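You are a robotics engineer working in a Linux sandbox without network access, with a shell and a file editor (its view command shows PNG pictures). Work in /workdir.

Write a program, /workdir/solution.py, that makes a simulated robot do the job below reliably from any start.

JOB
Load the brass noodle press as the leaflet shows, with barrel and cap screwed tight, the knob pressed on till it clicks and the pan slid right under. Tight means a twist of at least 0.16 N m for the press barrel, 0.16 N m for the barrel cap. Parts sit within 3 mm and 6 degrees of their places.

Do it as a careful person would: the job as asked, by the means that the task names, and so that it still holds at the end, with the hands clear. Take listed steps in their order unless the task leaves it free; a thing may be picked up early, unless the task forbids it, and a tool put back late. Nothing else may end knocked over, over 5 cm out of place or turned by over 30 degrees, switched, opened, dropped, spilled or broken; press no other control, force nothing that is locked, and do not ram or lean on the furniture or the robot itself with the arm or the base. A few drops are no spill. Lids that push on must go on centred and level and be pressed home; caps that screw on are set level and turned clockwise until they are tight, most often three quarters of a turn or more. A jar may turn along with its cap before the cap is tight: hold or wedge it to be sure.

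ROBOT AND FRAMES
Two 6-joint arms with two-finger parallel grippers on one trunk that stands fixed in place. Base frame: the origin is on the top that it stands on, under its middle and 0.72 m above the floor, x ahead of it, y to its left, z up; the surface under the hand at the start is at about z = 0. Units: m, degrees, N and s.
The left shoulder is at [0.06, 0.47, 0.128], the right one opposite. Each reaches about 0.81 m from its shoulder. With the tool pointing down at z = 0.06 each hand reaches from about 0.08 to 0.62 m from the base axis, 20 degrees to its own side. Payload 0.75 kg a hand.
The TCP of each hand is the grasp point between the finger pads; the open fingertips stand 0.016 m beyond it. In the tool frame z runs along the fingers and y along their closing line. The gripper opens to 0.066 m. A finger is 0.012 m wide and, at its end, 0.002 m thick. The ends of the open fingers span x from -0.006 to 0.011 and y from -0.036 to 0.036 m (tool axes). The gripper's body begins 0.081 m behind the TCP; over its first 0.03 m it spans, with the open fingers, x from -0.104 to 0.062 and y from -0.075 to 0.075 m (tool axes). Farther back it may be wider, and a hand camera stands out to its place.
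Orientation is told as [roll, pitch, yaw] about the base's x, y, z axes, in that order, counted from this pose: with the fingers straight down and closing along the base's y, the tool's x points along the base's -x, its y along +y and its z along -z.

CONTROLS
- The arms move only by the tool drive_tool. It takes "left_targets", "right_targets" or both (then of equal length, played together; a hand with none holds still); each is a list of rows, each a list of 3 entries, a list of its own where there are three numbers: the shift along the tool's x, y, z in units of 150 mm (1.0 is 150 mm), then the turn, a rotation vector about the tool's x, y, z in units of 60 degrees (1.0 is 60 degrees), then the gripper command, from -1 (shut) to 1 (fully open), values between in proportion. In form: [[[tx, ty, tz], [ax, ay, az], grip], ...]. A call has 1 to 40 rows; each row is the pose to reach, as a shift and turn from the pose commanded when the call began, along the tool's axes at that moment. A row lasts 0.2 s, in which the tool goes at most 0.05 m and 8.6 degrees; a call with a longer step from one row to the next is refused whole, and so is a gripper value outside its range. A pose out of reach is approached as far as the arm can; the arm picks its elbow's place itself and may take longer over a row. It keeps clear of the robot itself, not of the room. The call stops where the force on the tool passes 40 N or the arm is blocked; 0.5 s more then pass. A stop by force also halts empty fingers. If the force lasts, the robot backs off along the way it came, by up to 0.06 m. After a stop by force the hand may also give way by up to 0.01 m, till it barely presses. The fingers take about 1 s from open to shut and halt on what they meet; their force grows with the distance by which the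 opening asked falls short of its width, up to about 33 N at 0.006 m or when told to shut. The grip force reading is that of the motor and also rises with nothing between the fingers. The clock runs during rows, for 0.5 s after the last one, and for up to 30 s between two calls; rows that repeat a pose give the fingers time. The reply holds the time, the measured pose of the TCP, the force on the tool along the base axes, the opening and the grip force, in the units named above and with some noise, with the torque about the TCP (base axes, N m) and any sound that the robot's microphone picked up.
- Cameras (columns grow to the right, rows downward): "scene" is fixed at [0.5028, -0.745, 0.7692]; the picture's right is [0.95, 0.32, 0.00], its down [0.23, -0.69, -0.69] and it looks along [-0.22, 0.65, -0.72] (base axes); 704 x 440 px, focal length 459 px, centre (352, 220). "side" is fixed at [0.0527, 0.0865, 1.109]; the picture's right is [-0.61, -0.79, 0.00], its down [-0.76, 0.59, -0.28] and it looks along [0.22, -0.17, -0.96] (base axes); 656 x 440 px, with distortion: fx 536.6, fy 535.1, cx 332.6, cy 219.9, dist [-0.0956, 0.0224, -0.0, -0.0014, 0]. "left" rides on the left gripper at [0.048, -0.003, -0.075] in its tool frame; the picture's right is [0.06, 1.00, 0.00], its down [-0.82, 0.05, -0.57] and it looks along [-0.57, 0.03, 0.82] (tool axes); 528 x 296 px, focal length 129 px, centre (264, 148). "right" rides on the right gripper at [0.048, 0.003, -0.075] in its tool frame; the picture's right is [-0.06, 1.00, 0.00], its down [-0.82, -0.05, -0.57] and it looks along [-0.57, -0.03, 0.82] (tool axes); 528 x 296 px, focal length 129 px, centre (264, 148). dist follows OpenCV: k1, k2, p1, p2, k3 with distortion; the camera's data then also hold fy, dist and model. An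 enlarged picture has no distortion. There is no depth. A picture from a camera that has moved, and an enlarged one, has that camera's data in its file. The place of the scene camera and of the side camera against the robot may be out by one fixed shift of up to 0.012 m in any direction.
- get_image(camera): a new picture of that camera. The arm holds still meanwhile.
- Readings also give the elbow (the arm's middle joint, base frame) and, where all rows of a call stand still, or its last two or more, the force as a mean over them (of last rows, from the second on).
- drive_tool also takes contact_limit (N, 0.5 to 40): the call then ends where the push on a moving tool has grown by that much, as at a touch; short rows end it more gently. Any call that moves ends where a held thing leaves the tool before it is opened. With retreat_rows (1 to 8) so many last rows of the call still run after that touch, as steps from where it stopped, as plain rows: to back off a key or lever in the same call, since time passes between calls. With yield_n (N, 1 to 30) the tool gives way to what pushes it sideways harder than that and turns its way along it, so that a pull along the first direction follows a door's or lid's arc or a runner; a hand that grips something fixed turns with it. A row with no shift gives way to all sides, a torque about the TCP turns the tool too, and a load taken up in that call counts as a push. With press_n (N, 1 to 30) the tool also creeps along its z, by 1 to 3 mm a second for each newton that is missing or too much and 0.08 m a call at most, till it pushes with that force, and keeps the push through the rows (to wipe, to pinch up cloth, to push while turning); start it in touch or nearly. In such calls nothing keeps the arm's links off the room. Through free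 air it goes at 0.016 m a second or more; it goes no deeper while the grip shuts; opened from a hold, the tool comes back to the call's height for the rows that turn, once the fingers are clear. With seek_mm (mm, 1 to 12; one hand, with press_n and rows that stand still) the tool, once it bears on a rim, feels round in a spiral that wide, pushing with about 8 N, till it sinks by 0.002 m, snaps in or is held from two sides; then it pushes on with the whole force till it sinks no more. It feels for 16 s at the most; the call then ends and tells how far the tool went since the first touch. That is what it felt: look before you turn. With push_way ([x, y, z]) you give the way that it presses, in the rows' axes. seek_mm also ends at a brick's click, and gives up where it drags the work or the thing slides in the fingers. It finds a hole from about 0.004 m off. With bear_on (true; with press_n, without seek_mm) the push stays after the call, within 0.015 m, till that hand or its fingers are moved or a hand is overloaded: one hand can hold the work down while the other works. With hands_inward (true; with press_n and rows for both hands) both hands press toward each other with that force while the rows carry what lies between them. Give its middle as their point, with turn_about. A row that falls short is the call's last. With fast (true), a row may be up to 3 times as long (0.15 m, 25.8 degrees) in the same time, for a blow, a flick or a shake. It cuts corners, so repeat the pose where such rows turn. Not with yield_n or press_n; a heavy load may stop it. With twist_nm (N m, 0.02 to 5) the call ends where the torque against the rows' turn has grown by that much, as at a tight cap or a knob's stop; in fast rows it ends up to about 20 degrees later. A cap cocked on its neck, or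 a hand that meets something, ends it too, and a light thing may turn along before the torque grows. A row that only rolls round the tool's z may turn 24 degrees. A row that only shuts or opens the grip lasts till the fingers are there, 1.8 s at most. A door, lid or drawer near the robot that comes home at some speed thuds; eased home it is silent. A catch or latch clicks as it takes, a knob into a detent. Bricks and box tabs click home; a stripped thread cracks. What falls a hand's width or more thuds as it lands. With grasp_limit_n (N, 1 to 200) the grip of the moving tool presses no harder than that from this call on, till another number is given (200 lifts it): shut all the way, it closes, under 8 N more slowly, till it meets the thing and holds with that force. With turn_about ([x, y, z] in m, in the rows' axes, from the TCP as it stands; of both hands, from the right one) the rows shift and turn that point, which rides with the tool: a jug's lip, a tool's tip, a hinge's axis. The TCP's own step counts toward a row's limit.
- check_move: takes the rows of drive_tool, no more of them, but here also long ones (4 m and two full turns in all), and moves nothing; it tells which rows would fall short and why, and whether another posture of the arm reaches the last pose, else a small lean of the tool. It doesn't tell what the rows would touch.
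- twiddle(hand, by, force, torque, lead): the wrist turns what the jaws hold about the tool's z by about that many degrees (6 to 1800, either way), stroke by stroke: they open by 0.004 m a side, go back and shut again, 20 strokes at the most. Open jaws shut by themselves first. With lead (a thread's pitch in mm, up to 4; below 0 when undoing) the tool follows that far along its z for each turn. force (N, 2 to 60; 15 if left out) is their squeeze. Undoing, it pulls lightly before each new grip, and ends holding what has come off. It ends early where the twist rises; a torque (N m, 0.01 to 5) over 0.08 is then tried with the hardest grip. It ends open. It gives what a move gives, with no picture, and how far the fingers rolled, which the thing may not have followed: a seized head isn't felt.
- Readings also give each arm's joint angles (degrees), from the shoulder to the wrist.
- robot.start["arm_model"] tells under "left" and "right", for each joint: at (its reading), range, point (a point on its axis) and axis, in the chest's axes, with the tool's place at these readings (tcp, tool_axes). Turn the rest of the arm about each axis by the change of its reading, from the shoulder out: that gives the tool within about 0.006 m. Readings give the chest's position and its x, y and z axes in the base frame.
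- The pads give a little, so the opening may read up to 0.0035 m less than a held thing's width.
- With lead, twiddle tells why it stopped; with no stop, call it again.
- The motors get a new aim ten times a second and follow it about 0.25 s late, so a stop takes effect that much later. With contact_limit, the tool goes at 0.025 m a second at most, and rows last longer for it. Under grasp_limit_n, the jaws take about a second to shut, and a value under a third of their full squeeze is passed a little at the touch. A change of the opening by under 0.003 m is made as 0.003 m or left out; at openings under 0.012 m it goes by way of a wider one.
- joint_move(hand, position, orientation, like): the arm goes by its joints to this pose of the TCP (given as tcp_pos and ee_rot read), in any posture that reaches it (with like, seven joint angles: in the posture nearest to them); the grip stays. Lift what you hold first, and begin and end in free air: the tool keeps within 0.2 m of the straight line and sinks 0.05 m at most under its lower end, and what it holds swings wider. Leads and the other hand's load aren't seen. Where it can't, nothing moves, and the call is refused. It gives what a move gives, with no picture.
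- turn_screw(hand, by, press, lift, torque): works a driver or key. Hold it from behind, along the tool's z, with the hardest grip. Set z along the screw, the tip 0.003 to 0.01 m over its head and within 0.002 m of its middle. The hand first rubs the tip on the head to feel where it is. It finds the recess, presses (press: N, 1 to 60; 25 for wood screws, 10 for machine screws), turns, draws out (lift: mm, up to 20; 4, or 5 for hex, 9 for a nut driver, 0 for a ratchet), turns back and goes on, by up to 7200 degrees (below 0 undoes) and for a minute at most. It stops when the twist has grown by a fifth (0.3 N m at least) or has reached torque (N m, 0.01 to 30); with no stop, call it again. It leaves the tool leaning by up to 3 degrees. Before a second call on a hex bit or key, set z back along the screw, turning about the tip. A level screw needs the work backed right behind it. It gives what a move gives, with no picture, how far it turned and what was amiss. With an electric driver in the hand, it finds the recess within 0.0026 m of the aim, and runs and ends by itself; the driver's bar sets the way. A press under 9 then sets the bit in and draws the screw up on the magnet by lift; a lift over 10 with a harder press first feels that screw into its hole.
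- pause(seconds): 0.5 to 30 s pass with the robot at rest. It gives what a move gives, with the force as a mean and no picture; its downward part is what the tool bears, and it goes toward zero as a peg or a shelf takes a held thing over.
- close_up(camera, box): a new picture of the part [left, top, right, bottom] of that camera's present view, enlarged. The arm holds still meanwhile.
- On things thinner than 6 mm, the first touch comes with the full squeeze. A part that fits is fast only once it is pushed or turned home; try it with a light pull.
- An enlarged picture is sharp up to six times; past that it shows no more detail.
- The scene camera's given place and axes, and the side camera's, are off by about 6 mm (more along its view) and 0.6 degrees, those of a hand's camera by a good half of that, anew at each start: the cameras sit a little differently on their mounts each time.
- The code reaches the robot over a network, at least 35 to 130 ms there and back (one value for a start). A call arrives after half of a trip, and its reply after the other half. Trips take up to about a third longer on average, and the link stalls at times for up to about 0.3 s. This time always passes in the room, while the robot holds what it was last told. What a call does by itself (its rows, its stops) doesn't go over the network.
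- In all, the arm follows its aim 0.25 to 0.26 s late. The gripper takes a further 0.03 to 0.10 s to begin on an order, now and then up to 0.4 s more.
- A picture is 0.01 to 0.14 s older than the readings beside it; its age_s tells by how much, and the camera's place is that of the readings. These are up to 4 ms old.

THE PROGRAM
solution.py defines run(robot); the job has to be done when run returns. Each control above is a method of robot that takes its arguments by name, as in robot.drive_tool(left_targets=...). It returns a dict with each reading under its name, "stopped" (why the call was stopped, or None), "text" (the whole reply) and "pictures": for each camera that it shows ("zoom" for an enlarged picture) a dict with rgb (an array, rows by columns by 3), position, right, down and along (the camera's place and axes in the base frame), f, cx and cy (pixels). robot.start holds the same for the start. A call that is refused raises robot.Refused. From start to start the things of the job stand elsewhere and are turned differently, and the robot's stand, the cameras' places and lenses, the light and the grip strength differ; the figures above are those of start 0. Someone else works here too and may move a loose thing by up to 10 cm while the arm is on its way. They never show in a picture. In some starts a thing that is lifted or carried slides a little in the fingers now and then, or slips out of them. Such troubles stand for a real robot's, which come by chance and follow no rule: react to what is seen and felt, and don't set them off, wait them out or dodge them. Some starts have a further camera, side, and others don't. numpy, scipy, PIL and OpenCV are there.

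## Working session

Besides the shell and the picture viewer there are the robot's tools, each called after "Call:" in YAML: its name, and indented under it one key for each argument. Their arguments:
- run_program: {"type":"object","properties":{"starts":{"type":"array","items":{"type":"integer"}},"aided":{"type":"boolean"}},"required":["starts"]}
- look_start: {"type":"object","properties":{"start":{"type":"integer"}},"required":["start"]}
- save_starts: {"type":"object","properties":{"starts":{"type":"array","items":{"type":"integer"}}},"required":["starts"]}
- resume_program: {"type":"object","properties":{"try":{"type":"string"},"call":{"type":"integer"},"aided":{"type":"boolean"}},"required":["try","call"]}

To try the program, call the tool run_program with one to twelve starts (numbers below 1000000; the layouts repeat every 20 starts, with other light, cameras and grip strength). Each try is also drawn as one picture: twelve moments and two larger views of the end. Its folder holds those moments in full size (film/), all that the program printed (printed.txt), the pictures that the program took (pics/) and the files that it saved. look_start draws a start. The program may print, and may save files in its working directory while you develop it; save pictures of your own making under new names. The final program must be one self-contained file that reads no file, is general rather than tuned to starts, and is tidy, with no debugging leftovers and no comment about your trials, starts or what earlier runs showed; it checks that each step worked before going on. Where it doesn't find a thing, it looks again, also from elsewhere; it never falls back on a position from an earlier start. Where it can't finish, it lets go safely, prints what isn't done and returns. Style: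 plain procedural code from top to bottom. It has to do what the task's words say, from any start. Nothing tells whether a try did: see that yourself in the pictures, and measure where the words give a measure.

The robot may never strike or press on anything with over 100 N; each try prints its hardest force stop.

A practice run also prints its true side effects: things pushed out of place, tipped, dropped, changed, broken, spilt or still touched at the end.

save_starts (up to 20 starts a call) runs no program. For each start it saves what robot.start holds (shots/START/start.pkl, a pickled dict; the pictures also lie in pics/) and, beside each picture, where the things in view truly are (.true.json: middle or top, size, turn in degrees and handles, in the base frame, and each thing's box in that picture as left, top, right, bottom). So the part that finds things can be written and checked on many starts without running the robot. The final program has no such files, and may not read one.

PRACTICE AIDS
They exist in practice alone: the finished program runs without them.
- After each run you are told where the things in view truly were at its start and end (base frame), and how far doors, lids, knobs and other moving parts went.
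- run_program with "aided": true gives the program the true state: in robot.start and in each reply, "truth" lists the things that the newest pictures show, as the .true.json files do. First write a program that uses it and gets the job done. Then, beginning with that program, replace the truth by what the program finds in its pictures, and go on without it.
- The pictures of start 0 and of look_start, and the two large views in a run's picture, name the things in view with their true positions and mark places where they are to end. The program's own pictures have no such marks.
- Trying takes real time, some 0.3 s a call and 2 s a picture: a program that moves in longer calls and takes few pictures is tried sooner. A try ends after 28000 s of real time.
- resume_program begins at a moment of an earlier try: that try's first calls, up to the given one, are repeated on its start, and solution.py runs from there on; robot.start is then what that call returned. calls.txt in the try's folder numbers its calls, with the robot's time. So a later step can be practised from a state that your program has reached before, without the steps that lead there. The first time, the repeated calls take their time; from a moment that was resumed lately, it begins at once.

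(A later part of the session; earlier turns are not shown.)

View /workdir/dev/a.png

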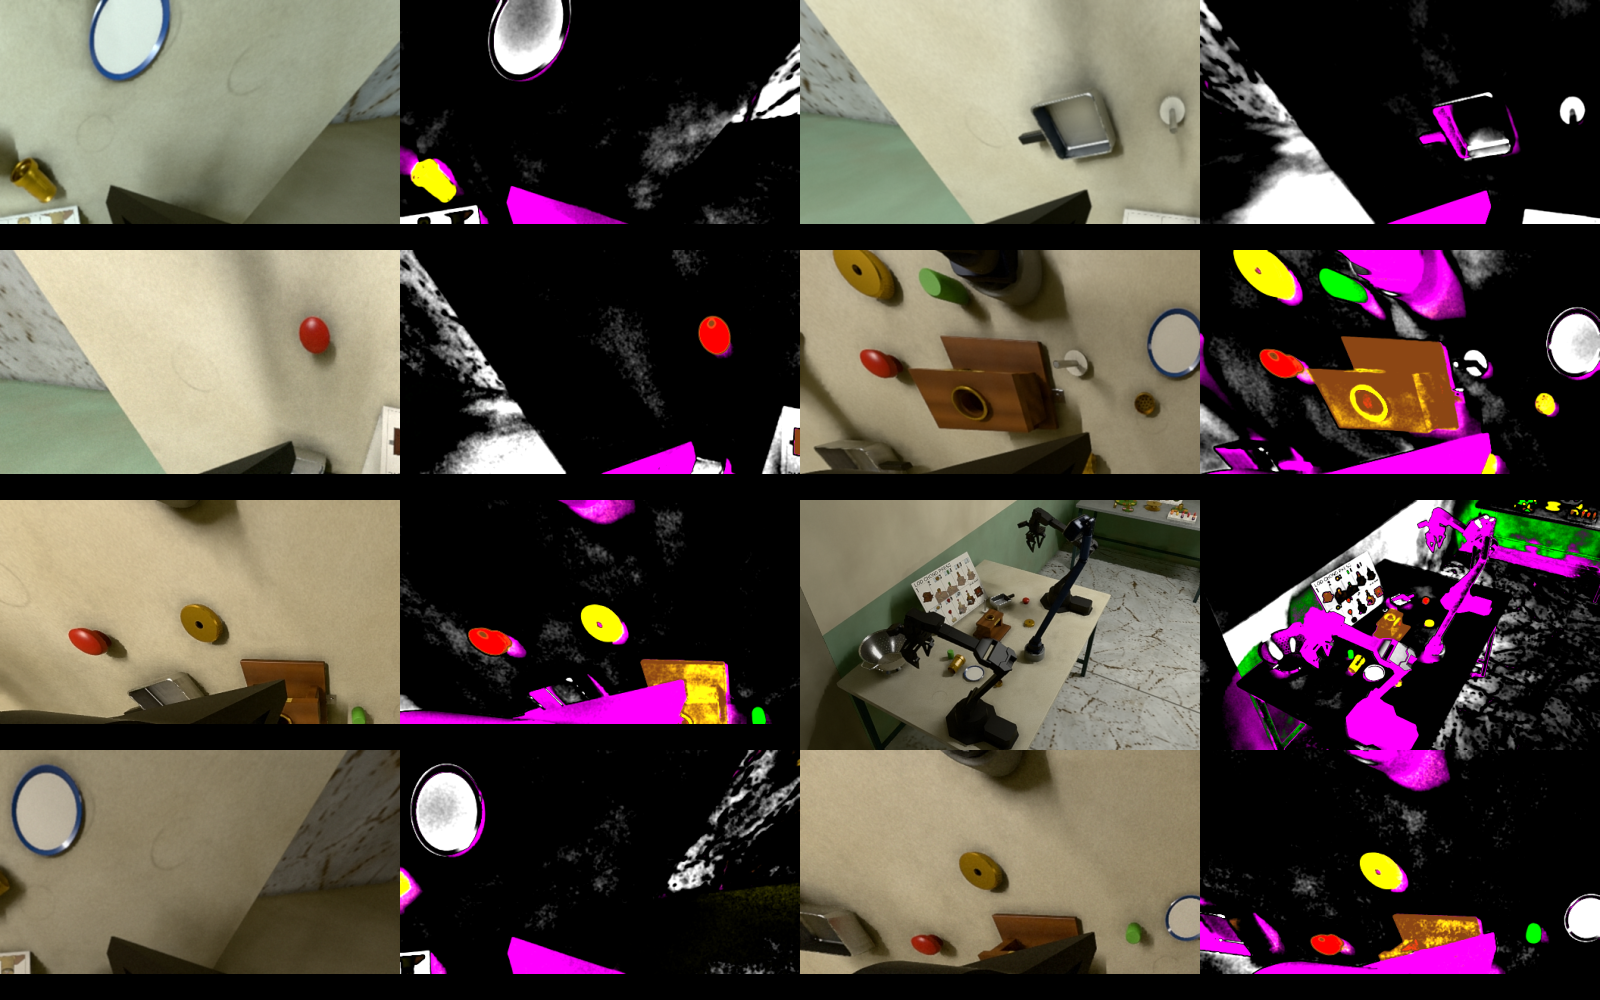

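```bash
cd /workdir && ls && ls src dev && wc -l src/* dev/*.py && cat src/1_geom.py src/2_shapes.py
```

```text
dev
pics
runs
shots
solution.py
src
start0
dev:
V.pkl
__pycache__
a.png
an1.py
an10.py
an2.py
an3.py
an4.py
an5.py
an6.py
an7.py
an8.py
an9.py
b.png
kin0.py
load.py
mont.py
scene0.png
scene12.png
scene18.png
scene6.png
survey0.py
vis0.py

src:
1_geom.py
2_shapes.py
3_vision.py
   97 src/1_geom.py
   99 src/2_shapes.py
  208 src/3_vision.py
   11 dev/an1.py
   13 dev/an10.py
   18 dev/an2.py
   18 dev/an3.py
   46 dev/an4.py
   26 dev/an5.py
   29 dev/an6.py
   88 dev/an7.py
   30 dev/an8.py
   11 dev/an9.py
   44 dev/kin0.py
   13 dev/load.py
   14 dev/mont.py
   21 dev/survey0.py
   76 dev/vis0.py
  862 total
"""Loads the brass noodle press in the leaflet's order: die cup, dough, barrel,
piston, cap, knob, pan.

Everything is found by fitting the outlines of small 3D models to the pictures.
The stand is fixed to the table, so its outline also tells where each hand
truly is. Poses are 4 x 4 matrices in the base frame; lengths are in metres
(model shapes in millimetres) and angles in radians.
"""
import cv2
import numpy as np
from scipy.optimize import least_squares
from scipy.spatial.transform import Rotation

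MM = 0.001
DEG = np.pi / 180
X, Y, Z = range(3)


# ---------------------------------------------------------------- poses

def norm(v):
    return np.linalg.norm(v, axis=-1)


def unit(v):
    return v / np.maximum(norm(v), 1e-12)[..., None]


def ramp(value, zero, one):
    return np.clip((value - zero) / (one - zero), 0, 1)


def shift(x, y, z):
    x, y, z = np.broadcast_arrays(x, y, z)
    pose = np.tile(np.eye(4), x.shape + (1, 1))
    pose[..., :3, 3] = np.stack([x, y, z], -1)
    return pose


def turn(axis, angle):
    i, j = (axis + 1) % 3, (axis + 2) % 3
    pose = np.tile(np.eye(4), np.shape(angle) + (1, 1))
    pose[..., i, i] = pose[..., j, j] = np.cos(angle)
    pose[..., j, i] = np.sin(angle)
    pose[..., i, j] = -np.sin(angle)
    return pose


def from_vector(vector):
    """The pose made of a shift and a rotation vector."""
    pose = shift(*vector[:3])
    pose[:3, :3] = Rotation.from_rotvec(vector[3:]).as_matrix()
    return pose


def to_vector(pose):
    return np.r_[pose[:3, 3], Rotation.from_matrix(pose[:3, :3]).as_rotvec()]


def inv(pose):
    return np.linalg.inv(pose)


def apply(pose, points):
    points = np.asarray(points, float)
    if pose.ndim == 2:
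        return points @ pose[:3, :3].T + pose[:3, 3]
    return points @ np.swapaxes(pose[..., :3, :3], -1, -2) + pose[..., None, :3, 3]


def lean_of(pose):
    """The angle between a pose's z axis and the vertical."""
    return np.arccos(np.clip(pose[..., 2, 2], -1, 1))


def heading_of(pose):
    return np.arctan2(pose[..., 1, 0], pose[..., 0, 0])


def levelled(pose):
    """The pose stood upright by the shortest turn about its origin."""
    axis = np.cross(pose[:3, Z], [0, 0, 1.0])
    out = from_vector(np.r_[0, 0, 0, unit(axis) * lean_of(pose)]) @ pose
    out[:3, 3] = pose[:3, 3]
    return out


def raised(pose, height):
    return shift(0, 0, height) @ pose


DOWN = turn(Y, np.pi)


def hand_pose(x, y, z, heading=0.0, tilt=0.0):
    """Fingers down, then swung by tilt toward the heading."""
    return shift(x, y, z) @ turn(Z, heading) @ turn(Y, -tilt) @ DOWN


# ---------------------------------------------------------------- models

WOOD, BRASS, GREEN, RED, WHITE, STEEL, BLACK, ROBOT = range(8)


def loft(rings, paint):
    """A skin of four-sided faces over rings of points, from the bottom up."""
    points = np.array(rings, float) * MM
    ahead = np.roll(points, -1, 1)
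    faces = np.stack([points[:-1], ahead[:-1], ahead[1:], points[1:]], 2).reshape(-1, 4, 3)
    index = np.arange(len(faces)).reshape(len(points) - 1, -1)
    first = 0 if np.allclose(points[0], points[-1]) else 1
    edges = np.concatenate([np.stack([points[first:-1], ahead[first:-1]], 2).reshape(-1, 2, 3),
                            faces[:, [0, 3]]])
    sides = np.concatenate([np.stack([np.roll(index, 1, 0)[first:], index[first:]], 2).reshape(-1, 2),
                            np.stack([index, np.roll(index, 1, 1)], 2).reshape(-1, 2)])
    normals = unit(np.cross(faces[:, 2] - faces[:, 0], faces[:, 3] - faces[:, 1]))
    sharp = np.sum(normals[sides[:, 0]] * normals[sides[:, 1]], 1) < 0.75
    return dict(faces=faces, normals=normals, paint=np.full(len(faces), paint),
                edges=edges, sides=sides, sharp=sharp)


def lathe(profile, paint, facets=40):
    """A round body from (radius, height) pairs."""
    angle = np.arange(facets) * 2 * np.pi / facets
    circle = np.c_[np.cos(angle), np.sin(angle)] * (1 + (np.pi / facets) ** 2 / 3)
    return loft([np.c_[r * circle, np.full(facets, z)] for r, z in profile], paint)


def oblong(xs, ys, z, radius=0.0, inset=0.0):
    """A ring of points round a rectangle whose corners have the given radius."""
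    steps = np.linspace(0, np.pi / 2, 4) if radius else np.array([np.pi / 4])
    corners = [(xs[1] - radius, ys[1] - radius), (xs[0] + radius, ys[1] - radius),
               (xs[0] + radius, ys[0] + radius), (xs[1] - radius, ys[0] + radius)]
    return np.array([(x + (radius - inset) * np.cos(a), y + (radius - inset) * np.sin(a), z)
                     for k, (x, y) in enumerate(corners) for a in steps + k * np.pi / 2])


def solid(rings, paint):
    """A loft with both ends closed."""
    ends = [np.tile(np.mean(ring, 0), (len(ring), 1)) for ring in (rings[0], rings[-1])]
    return loft([ends[0], *rings, ends[1]], paint)


def block(xs, ys, zs, paint, radius=0.0):
    """A box, its edges rounded by the given radius."""
    bevel = np.array([(0, 0.99), (0.29, 0.29), (1, 0)] if radius else [(0, 0)]) * radius
    levels = [(zs[0] + rise, inset) for rise, inset in bevel]
    levels += [(zs[1] - rise, inset) for rise, inset in bevel[::-1]]
    return solid([oblong(xs, ys, z, radius, inset) for z, inset in levels], paint)


def join(*bodies):
    first = np.cumsum([0] + [len(body["faces"]) for body in bodies])
    whole = {key: np.concatenate([body[key] for body in bodies]) for key in bodies[0]}
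    whole["sides"] = np.concatenate([body["sides"] + n for body, n in zip(bodies, first)])
    return whole


def moved(body, pose):
    return dict(body, faces=apply(pose, body["faces"]), edges=apply(pose, body["edges"]),
                normals=body["normals"] @ pose[:3, :3].T)


def fingers(opening, paint=ROBOT):
    """Both fingers in the tool frame: sections of (z, x from, x to, thickness)."""
    sections = [(-70, -20, 29, 22), (-46, -14, 29, 22), (-38, -12, 22, 22),
                (-25, -8.7, 16, 18.8), (15.3, -2.1, 7.5, 1.9)]
    gap = opening / MM / 2
    return join(*[solid([oblong((x0, x1), sorted((side * gap, side * (gap + thick))), z)
                         for z, x0, x1, thick in sections], paint) for side in (1, -1)])


# The stand's origin is on the table under its ring; the pan goes in along +x.
STAND = join(
    block((-42, 42), (-70, 70), (74, 90), WOOD),
    block((-85, 62), (-78, 78), (0, 14), WOOD, 2),
    block((-40, 40), (46, 63.6), (12, 76), WOOD, 2),
    block((-40, 40), (-63.6, -46), (12, 76), WOOD, 2),
    lathe([(20.1, 90), (23.5, 90), (23.5, 96.5), (23, 97), (20.6, 97), (20.1, 96.5), (20.1, 90)], BRASS))

SHAPES = {
    "die cup": lathe([(0, 0), (18.4, 0), (19, 0.6), (19, 16.3), (18.3, 17), (17.3, 17),
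                      (17.3, 2), (0, 2)], BRASS),
    "dough": lathe([(0, 0), (12.6, 0), (15, 2.4), (15, 42.4), (12.6, 44.8), (0, 44.8)], GREEN),
    "barrel": lathe([(24.7, 0), (27.4, 0), (28.1, 0.7), (28.1, 13.7), (27.4, 14.4), (22.9, 14.4),
                     (22.9, 79), (21.9, 80), (21, 80), (20.5, 8), (24.7, 8), (24.7, 0)], BRASS),
    "piston": join(lathe([(0, 0), (18.5, 0), (18.9, 0.4), (18.9, 10.7), (0, 10.7)], WHITE),
                   lathe([(0, 9), (4.9, 9), (4.9, 86.5), (3.4, 88), (0, 88)], STEEL, 20)),
    "cap": lathe([(5.6, 11.5), (24, 11.5), (24, 0), (27.8, 0), (27.8, 14.4), (25.8, 16.4),
                  (5.6, 16.4), (5.6, 11.5)], BRASS),
    "knob": lathe([(0, 0), (14, 0), (14, 14.8), (19, 14.8), (21, 16.8), (21, 25.8), (19.5, 28.3),
                   (13, 30.6), (0, 31.2)], RED),
    "pan": join(solid([oblong((-50, 50), (-43, 43), z, 9, inset)
                       for z, inset in [(0, 1), (1, 0), (40, 0), (40, 1.6), (2, 1.6)]], STEEL),
                block((-98.5, -50), (-6, 6), (18.5, 37.5), BLACK)),
}
```

```bash
cd /workdir && cat src/3_vision.py && cat dev/kin0.py dev/load.py dev/mont.py dev/survey0.py
```

```text
# ---------------------------------------------------------------- pictures

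def told_pose(picture):
    """The camera's pose as the picture tells it: x right, y down, z along."""
    pose = shift(*picture["position"])
    left, _, right = np.linalg.svd(np.c_[picture["right"], picture["down"], picture["along"]])
    pose[:3, :3] = left @ right
    return pose


def view_of(picture, pose, cast_of_camera, covers=()):
    """A picture made ready for fitting. Covers are (body, pose) pairs in front of the scene."""
    rgb = cv2.GaussianBlur(picture["rgb"].astype(np.float32), (0, 0), 0.7) * cast_of_camera
    return dict(pose=pose, f=picture["f"], centre=np.array([picture["cx"], picture["cy"]]),
                size=np.array(rgb.shape[1::-1]), rgb=rgb, covers=list(covers), maps={})


def pixels(view, points):
    """Pixels of points given in the camera's frame."""
    return view["centre"] + view["f"] * points[..., :2] / np.maximum(points[..., 2:], 1e-3)


def project(view, points):
    return pixels(view, apply(inv(view["pose"]), points))


def rays(view, spots):
    return np.concatenate([(spots - view["centre"]) / view["f"], np.ones(spots.shape[:-1] + (1,))], -1)


def at_height(view, spot, height):
    """Where the ray through a pixel comes down to the given height."""
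    eye, way = view["pose"][:3, 3], view["pose"][:3, :3] @ rays(view, np.asarray(spot, float))
    return eye + way * (height - eye[Z]) / min(way[Z], -1e-3)


def sample(image, spots):
    spots = (spots - 0.5).astype(np.float32)
    return cv2.remap(image, spots[..., 0], spots[..., 1], cv2.INTER_LINEAR, borderMode=cv2.BORDER_REPLICATE)


def colour_cast(picture):
    """Gains that give the table top its usual beige in this camera."""
    view = view_of(picture, told_pose(picture), np.float32(1))
    grid = np.stack(np.meshgrid(np.linspace(0.05, 0.4, 36), np.linspace(-0.4, 0.4, 81), [0.0]), -1)
    spots = project(view, grid.reshape(-1, 3))
    colours = sample(view["rgb"], spots[np.all((spots > 0) & (spots < view["size"]), 1)][None])[0]
    colours = colours[colours[:, 1] >= np.percentile(colours[:, 1], 60)]
    ratios = np.median(colours / colours[:, 1:2], 0)
    return np.clip(np.array([1.055, 1, 0.825]) / ratios, 0.85, 1.18).astype(np.float32)


def paint_map(view, paint):
    """For each pixel, from 0 to 1, how much it looks like the given paint."""
    if not view["maps"]:
        logs = np.log(view["rgb"] + 20)
        red, yellow, light = logs[..., 0] - logs[..., 1], logs[..., 1] - logs[..., 2], logs[..., 1]
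        table = (ramp(abs(red - 0.05), 0.12, 0.06) * ramp(abs(yellow - 0.2), 0.25, 0.12)
                 * ramp(light, 4.2, 4.7)).astype(np.float32) + 1e-4

        def around(image):
            small = [cv2.GaussianBlur(cv2.resize(layer, None, fx=0.125, fy=0.125, interpolation=cv2.INTER_AREA),
                                      (0, 0), 5) for layer in (image * table, table)]
            return cv2.resize(small[0] / small[1], tuple(map(int, view["size"])))

        warmth = cv2.GaussianBlur(red + yellow, (0, 0), 0.8)
        paler, lighter = around(warmth) - warmth, light - around(light)
        maps = {
            WOOD: ramp(red, 0.15, 0.26) * ramp(red, 0.85, 0.72) * ramp(yellow - 2.8 * red, 0.15, -0.1),
            BRASS: ramp(yellow + 0.5 * np.clip(lighter, -0.5, 0.2), 0.3, 0.6) * ramp(red, 0.09, 0.17)
            * ramp(yellow - 1.9 * red, -0.1, 0.2),
            GREEN: ramp(red, -0.12, -0.28) * ramp(yellow, 0.2, 0.4),
            RED: ramp(red - 0.3 * yellow, 0.4, 0.65),
            WHITE: ramp(paler + 0.15 * np.clip(lighter, -0.3, 0.2), 0.02, 0.08) * ramp(lighter, -0.6, -0.25),
            STEEL: np.maximum(ramp(paler, 0.02, 0.08), ramp(lighter, -0.15, -0.6)),
            BLACK: ramp(lighter, -0.55, -0.95) * ramp(abs(red - 0.04), 0.22, 0.14),
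        }
        view["maps"] = {key: value.astype(np.float32) for key, value in maps.items()}
    return view["maps"][paint]


# ---------------------------------------------------------------- outlines

def cast(body, ways):
    """Depth and face (or -1) that rays from the origin meet first."""
    height = np.sum(body["normals"] * body["faces"][:, 0], 1)
    front = np.flatnonzero(height < 0)
    walls = np.cross(body["faces"][front], np.roll(body["faces"][front], -1, 1)).astype(np.float32)
    inside = np.ones((len(ways), len(front)), bool)
    for k in range(4):
        inside &= ways.astype(np.float32) @ walls[:, k].T <= 1e-12
    ray, face = np.nonzero(inside)
    face = front[face]
    depths = height[face] / np.minimum(np.sum(ways[ray] * body["normals"][face], 1), -1e-9)
    order = np.argsort(-depths)
    depth, met = np.full(len(ways), np.inf), np.full(len(ways), -1)
    depth[ray[order]], met[ray[order]] = depths[order], face[order]
    return depth, met


def outline(view, body, pose, others=()):
    """Points along the body's visible edges, with their outward normals in the picture."""
    into = inv(view["pose"])
    seen = moved(body, into @ pose)
    facing = np.sum(seen["normals"] * seen["faces"][:, 0], 1) < 0
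    first, second = facing[seen["sides"]].T
    use = ((first != second) | (first & second & seen["sharp"])) & (seen["edges"][..., Z].min(1) > 0.012)
    edges, faces = seen["edges"][use], np.where(first, *seen["sides"].T)[use]
    ends = pixels(view, edges)
    lengths = np.minimum(norm(ends[:, 1] - ends[:, 0]), 900)
    step = np.clip(lengths.sum() / 400, 2, 6)
    along = np.arange(step / 2, lengths.sum() - 1e-6, step)
    k = np.searchsorted(np.cumsum(lengths), along)
    points = edges[k, 1] - (edges[k, 1] - edges[k, 0]) * ((np.cumsum(lengths)[k] - along) / lengths[k])[:, None]
    spots = pixels(view, points)
    normals = unit(ends[k, 1] - ends[k, 0]) @ np.array([[0, 1], [-1, 0]])
    inward = pixels(view, points + 1e-4 * unit(seen["faces"][faces[k]].mean(1) - points)) - spots
    normals *= np.where(np.sum(inward * normals, 1) > 0, -1, 1)[:, None]
    within = np.all((spots > 3) & (spots < view["size"] - 3), 1)
    points, spots, normals = points[within], spots[within], normals[within]
    scene = join(seen, *[moved(other, into @ place) for other, place in [*others, *view["covers"]]])
    depth, met = cast(scene, rays(view, np.concatenate([spots + side * normals for side in (0.05, -1.5, 2.5)])))
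    depth, met = depth.reshape(3, -1), met.reshape(3, -1)
    paint = np.where(met < 0, -1, scene["paint"][met])
    clear = ((depth[0] > points[:, Z] - 0.0007) & (depth[2] > points[:, Z] - 0.004)
             & (met[1] >= 0) & (met[1] < len(facing)))
    return dict(points=apply(inv(into @ pose), points[clear]), spots=spots[clear], normals=normals[clear],
                inner=paint[1][clear], border=(paint[1] != paint[2])[clear], share=clear.sum() / max(len(k), 1))


def find_edges(view, line, reach):
    """For each outline point, the offset (pixels) and strength of the likeliest edge near it."""
    step = 0.5 if reach < 12 else 1.0
    side = int(3 / step)
    offsets = step * np.arange(-int(reach / step) - side - 1, int(reach / step) + side + 2)
    spots = line["spots"][:, None] + line["normals"][:, None] * offsets[:, None]
    across = line["normals"][:, None] @ np.array([[0, 1], [-1, 0]])
    colour = sum(sample(view["rgb"], spots + k * across) for k in (-1.3, 0, 1.3)) / 3
    slope = norm(np.gradient(colour, step, axis=1)) / np.sqrt(colour.mean(2) + 20)
    likeness = np.zeros(slope.shape)
    for paint in np.unique(line["inner"]):
        likeness[line["inner"] == paint] = sample(paint_map(view, paint), spots[line["inner"] == paint])
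    total = np.cumsum(likeness, 1)
    i = np.arange(side + 1, len(offsets) - side - 1)
    drop = (total[:, i - 1] - total[:, i - 1 - side] - total[:, i + side] + total[:, i]) / side
    faint = np.isin(line["inner"], (WHITE, STEEL))[:, None]
    worth = np.where(line["border"][:, None], np.clip(1.5 * drop, 0.3 * faint, 1), 0.4 if reach < 5 else 0)
    strength = worth * np.minimum(np.sqrt(slope[:, i]), 2) * ramp(slope[:, i], 0.1, 0.4)
    strength *= (slope[:, i] >= slope[:, i - 1]) & (slope[:, i] > slope[:, i + 1])
    best = np.argmax(strength * np.exp(-0.5 * (offsets[i] / reach) ** 2), 1)
    row, k = np.arange(len(best)), i[best]
    before, peak, after = slope[row, k - 1], slope[row, k], slope[row, k + 1]
    between = np.clip(0.5 * (before - after) / np.minimum(before - 2 * peak + after, -1e-6), -1, 1)
    return offsets[k] + step * between, np.minimum(strength[row, best], 1)


def fit(views, body, pose, spread, reach, others=(), pivot=None):
    """Moves a body from the given pose until its outline lies on the pictures' edges.

    Spread is how far the pose may be off (three shifts and three turns about the
    pivot, along the base axes) and reach how far from its edges the outline may
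    begin. The result's score is the share of the outline that found an edge.
    """
    middle = apply(pose, body["faces"].mean((0, 1)))
    frame = shift(*(middle if pivot is None else pivot))
    prior, change = np.diag(np.asarray(spread, float) ** -2), np.zeros(6)
    scales = [view["f"] / norm(middle - view["pose"][:3, 3]) for view in views]
    stages = int(max(np.log(reach * max(scales) / 2.5), 0) / np.log(1.5)) + 3
    place, known, agree = pose, prior, np.zeros(0)
    for stage in range(stages):
        marks = []
        for view, scale in zip(views, scales):
            line = outline(view, body, place, others)
            if len(line["spots"]) >= 8:
                width = float(np.clip(reach * scale / 1.5 ** max(stage - 1, 0), 2.5, 60))
                marks.append((view, line, width, *find_edges(view, line, width)))
        if not marks:
            return dict(pose=pose, score=0.0, share=0.0, count=0, known=prior)
        for _ in range(3):
            known, pull, agree = prior.copy(), -prior @ change, []
            for view, line, width, offset, strength in marks:
                points = apply(place, line["points"])
                near = apply(inv(view["pose"]), points)
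                miss = offset + np.sum((line["spots"] - pixels(view, near)) * line["normals"], 1)
                way = np.c_[line["normals"], -np.sum(line["normals"] * near[:, :2], 1) / near[:, Z]]
                way = way * view["f"] / near[:, 2:] @ view["pose"][:3, :3].T
                slopes = np.c_[way, np.cross(points - frame[:3, 3] - change[:3], way)]
                weight = strength / (1 + (miss / (0.3 * width)) ** 2) / (0.6 * width) ** 2
                known += slopes.T @ (slopes * weight[:, None])
                pull += slopes.T @ (weight * miss)
                agree.append((ramp(abs(miss), 2.0, 0.8) * ramp(strength, 0.05, 0.3))[line["border"]])
            change += np.linalg.solve(known, pull)
            place = frame @ from_vector(change) @ inv(frame) @ pose
    agree = np.concatenate(agree)
    return dict(pose=place, score=agree.sum() / (len(agree) + 5), count=len(agree), known=known,
                share=max(line["share"] for _, line, *_ in marks))


def silhouette(view, body, pose, paint=None):
    """A mask of the pixels that the body, or its faces of one paint, would cover."""
    mask = np.zeros(view["size"][::-1], np.uint8)
    faces = apply(inv(view["pose"]) @ pose, body["faces"].reshape(-1, 3)).reshape(-1, 4, 3)
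    use = (faces[..., Z].min(1) > 0.005) & (paint is None or body["paint"] == paint)
    for corners in np.clip(pixels(view, faces[use]) - 0.5, -4000, 4000):
        cv2.fillConvexPoly(mask, np.round(corners * 8).astype(np.int32), 1, shift=3)
    return mask
import numpy as np
from scipy.spatial.transform import Rotation as Rot
DOWN=np.diag([-1.,1,-1])
def rotv(v): return Rot.from_rotvec(v).as_matrix()
def logr(R): return Rot.from_matrix(R).as_rotvec()
def pose(R,p):
    T=np.eye(4);T[:3,:3]=R;T[:3,3]=p;return T
def inv(T): return pose(T[:3,:3].T,-T[:3,:3].T@T[:3,3])
def from_rpy(p,rpy): return pose(Rot.from_euler('xyz',rpy,degrees=True).as_matrix()@DOWN,p)
def to_rpy(T): return Rot.from_matrix(T[:3,:3]@DOWN).as_euler('xyz',degrees=True)
def Rz(a): return rotv([0,0,a])
def Ry(a): return rotv([0,a,0])
def Rx(a): return rotv([a,0,0])
L1,L2,L3,OFF=0.30594,0.3,0.1998,np.arctan2(.06,.3)
SH={'left':np.array([.06,.47,.1279]),'right':np.array([.06,-.47,.1279])}
SG={'left':-1,'right':1}
def fk(h,q):
    s=SG[h]
    A=Rz(s*q[0]); B=A@Ry(q[1]+OFF); C=A@Ry(q[1]+q[2])
    D=C@Rz(s*q[3])@Ry(q[4]); E=D@Rz(s*q[5])
    el=SH[h]+B[:,2]*L1; w=el+C[:,2]*L2
    return pose(E,w+E[:,2]*L3)
def ik(h,T):
    s=SG[h]; w=T[:3,3]-T[:3,2]*L3-SH[h]
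    a=np.arctan2(w[1],w[0]); r=np.hypot(w[0],w[1]); d=np.linalg.norm(w)
    c=(d*d-L1*L1-L2*L2)/(2*L1*L2)
    if abs(c)>1: return None
    e=np.arccos(c); u=np.arctan2(r,w[2])-np.arctan2(L2*np.sin(e),L1+L2*np.cos(e))
    M=(Rz(a)@Ry(u+e)).T@T[:3,:3]
    return np.array([s*a,u-OFF,e+OFF,s*np.arctan2(M[1,2],M[0,2]),np.arccos(np.clip(M[2,2],-1,1)),s*np.arctan2(M[2,1],-M[2,0])])
def qread(r,h): return np.radians(np.delete(r[h+'_joint angles'],2))
def tread(r,h): return from_rpy(r[h+'_tcp_pos'],r[h+'_ee_rot'])
def row(T0,T,g):
    D=inv(T0)@T
    return [list(map(float,D[:3,3]/.15)),list(map(float,np.degrees(logr(D[:3,:3]))/60)),float(g)]
def jpath(h,q0,q1,mm=.04,deg=7.5):
    n=1
    while True:
        P=[fk(h,q0+(q1-q0)*i/n) for i in range(n+1)]
        if all(np.linalg.norm(a[:3,3]-b[:3,3])<mm and np.degrees(np.linalg.norm(logr(a[:3,:3].T@b[:3,:3])))<deg for a,b in zip(P,P[1:])): return P[1:]
        n+=1
def tilted(p,az,tilt,roll=0):
    # fingers lean toward azimuth az
    return pose(Rz(np.radians(az))@Ry(-np.radians(tilt))@DOWN@Rz(np.radians(roll)),p)
import glob,os
def load(ns,upto='9'):
    for f in sorted(glob.glob('/workdir/src/*.py')):
        if os.path.basename(f)[0]<=upto: exec(compile(open(f).read(),f,'exec'),ns)
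def overlay(ns,view,items,z=2,others=()):
    import cv2,numpy as np
    im=cv2.resize(np.clip(view['rgb'][...,::-1],0,255),None,fx=z,fy=z,interpolation=cv2.INTER_CUBIC)
    im=(255*(np.clip(im,0,255)/255.)**.75).astype(np.uint8)
    for body,T in items:
        o=ns['outline'](view,body,T,others)
        for u,b in zip(o['spots'],o['border']):
            cv2.circle(im,tuple(((u*z-.5)*16).astype(int).tolist()),15,(255,0,60) if b else (255,255,0),-1,cv2.LINE_AA,4)
    return im
import sys,cv2,numpy as np,glob,os
def mont(ims,cols,out,w=None,labels=None):
    w=w or ims[0].shape[1]
    ims=[cv2.resize(i,(w,int(round(i.shape[0]*w/i.shape[1]))),interpolation=cv2.INTER_AREA if i.shape[1]>w else cv2.INTER_CUBIC) for i in ims]
    h=max(i.shape[0] for i in ims)
    ims=[np.pad(i,((0,h-i.shape[0]),(0,0),(0,0))) for i in ims]
    if labels:
        for i,l in zip(ims,labels):
            cv2.putText(i,l,(3,13),0,0.45,(0,0,0),3);cv2.putText(i,l,(3,13),0,0.45,(0,255,255),1)
    while len(ims)%cols: ims.append(ims[0]*0)
    cv2.imwrite(out,np.vstack([np.hstack(ims[i:i+cols]) for i in range(0,len(ims),cols)]))
if __name__=='__main__':
    cols,w=int(sys.argv[1]),int(sys.argv[2]); fs=sys.argv[3:]
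    mont([cv2.imread(f) for f in fs],cols,'/workdir/dev/a.png',w,[os.path.basename(f)[:-4] for f in fs])
import sys,pickle,time
sys.path.insert(0,'/workdir/dev')
from kin0 import *
def run(robot):
    log=[]; last=dict(robot.start)
    def keep(r,h,tag): log.append(dict(tag=tag,h=h,r={k:v for k,v in last.items() if k not in('pictures','text')},pic=list(r['pictures'].values())[0],truth=r['truth']))
    for k,(x,y,z,az,tilt) in enumerate([(.32,.25,.29,-10,12),(.16,.22,.32,0,0)]):
        for h,s in(('left',1),('right',-1)):
            T=tilted([x,s*y,z],s*az,tilt)
            last.update(robot.joint_move(hand=h,position=list(T[:3,3]),orientation=list(to_rpy(T))))
        for h in('left','right'):
            keep(robot.get_image(camera=h),h,'full')
            for b in([30,0,294,148],[234,0,498,148]): keep(robot.close_up(camera=h,box=b),h,'tile')
    for h,s in(('left',1),('right',-1)):
        T=tilted([.24,s*.5,.3],s*10,0)
        last.update(robot.joint_move(hand=h,position=list(T[:3,3]),orientation=list(to_rpy(T))))
    for c in('scene','side'):
        if c in robot.start['pictures']:
            H,W=robot.start['pictures'][c]['rgb'].shape[:2]
            keep(robot.close_up(camera=c,box=[0,0,W,H]),c,'full')
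    pickle.dump(log,open('log.pkl','wb'))
```

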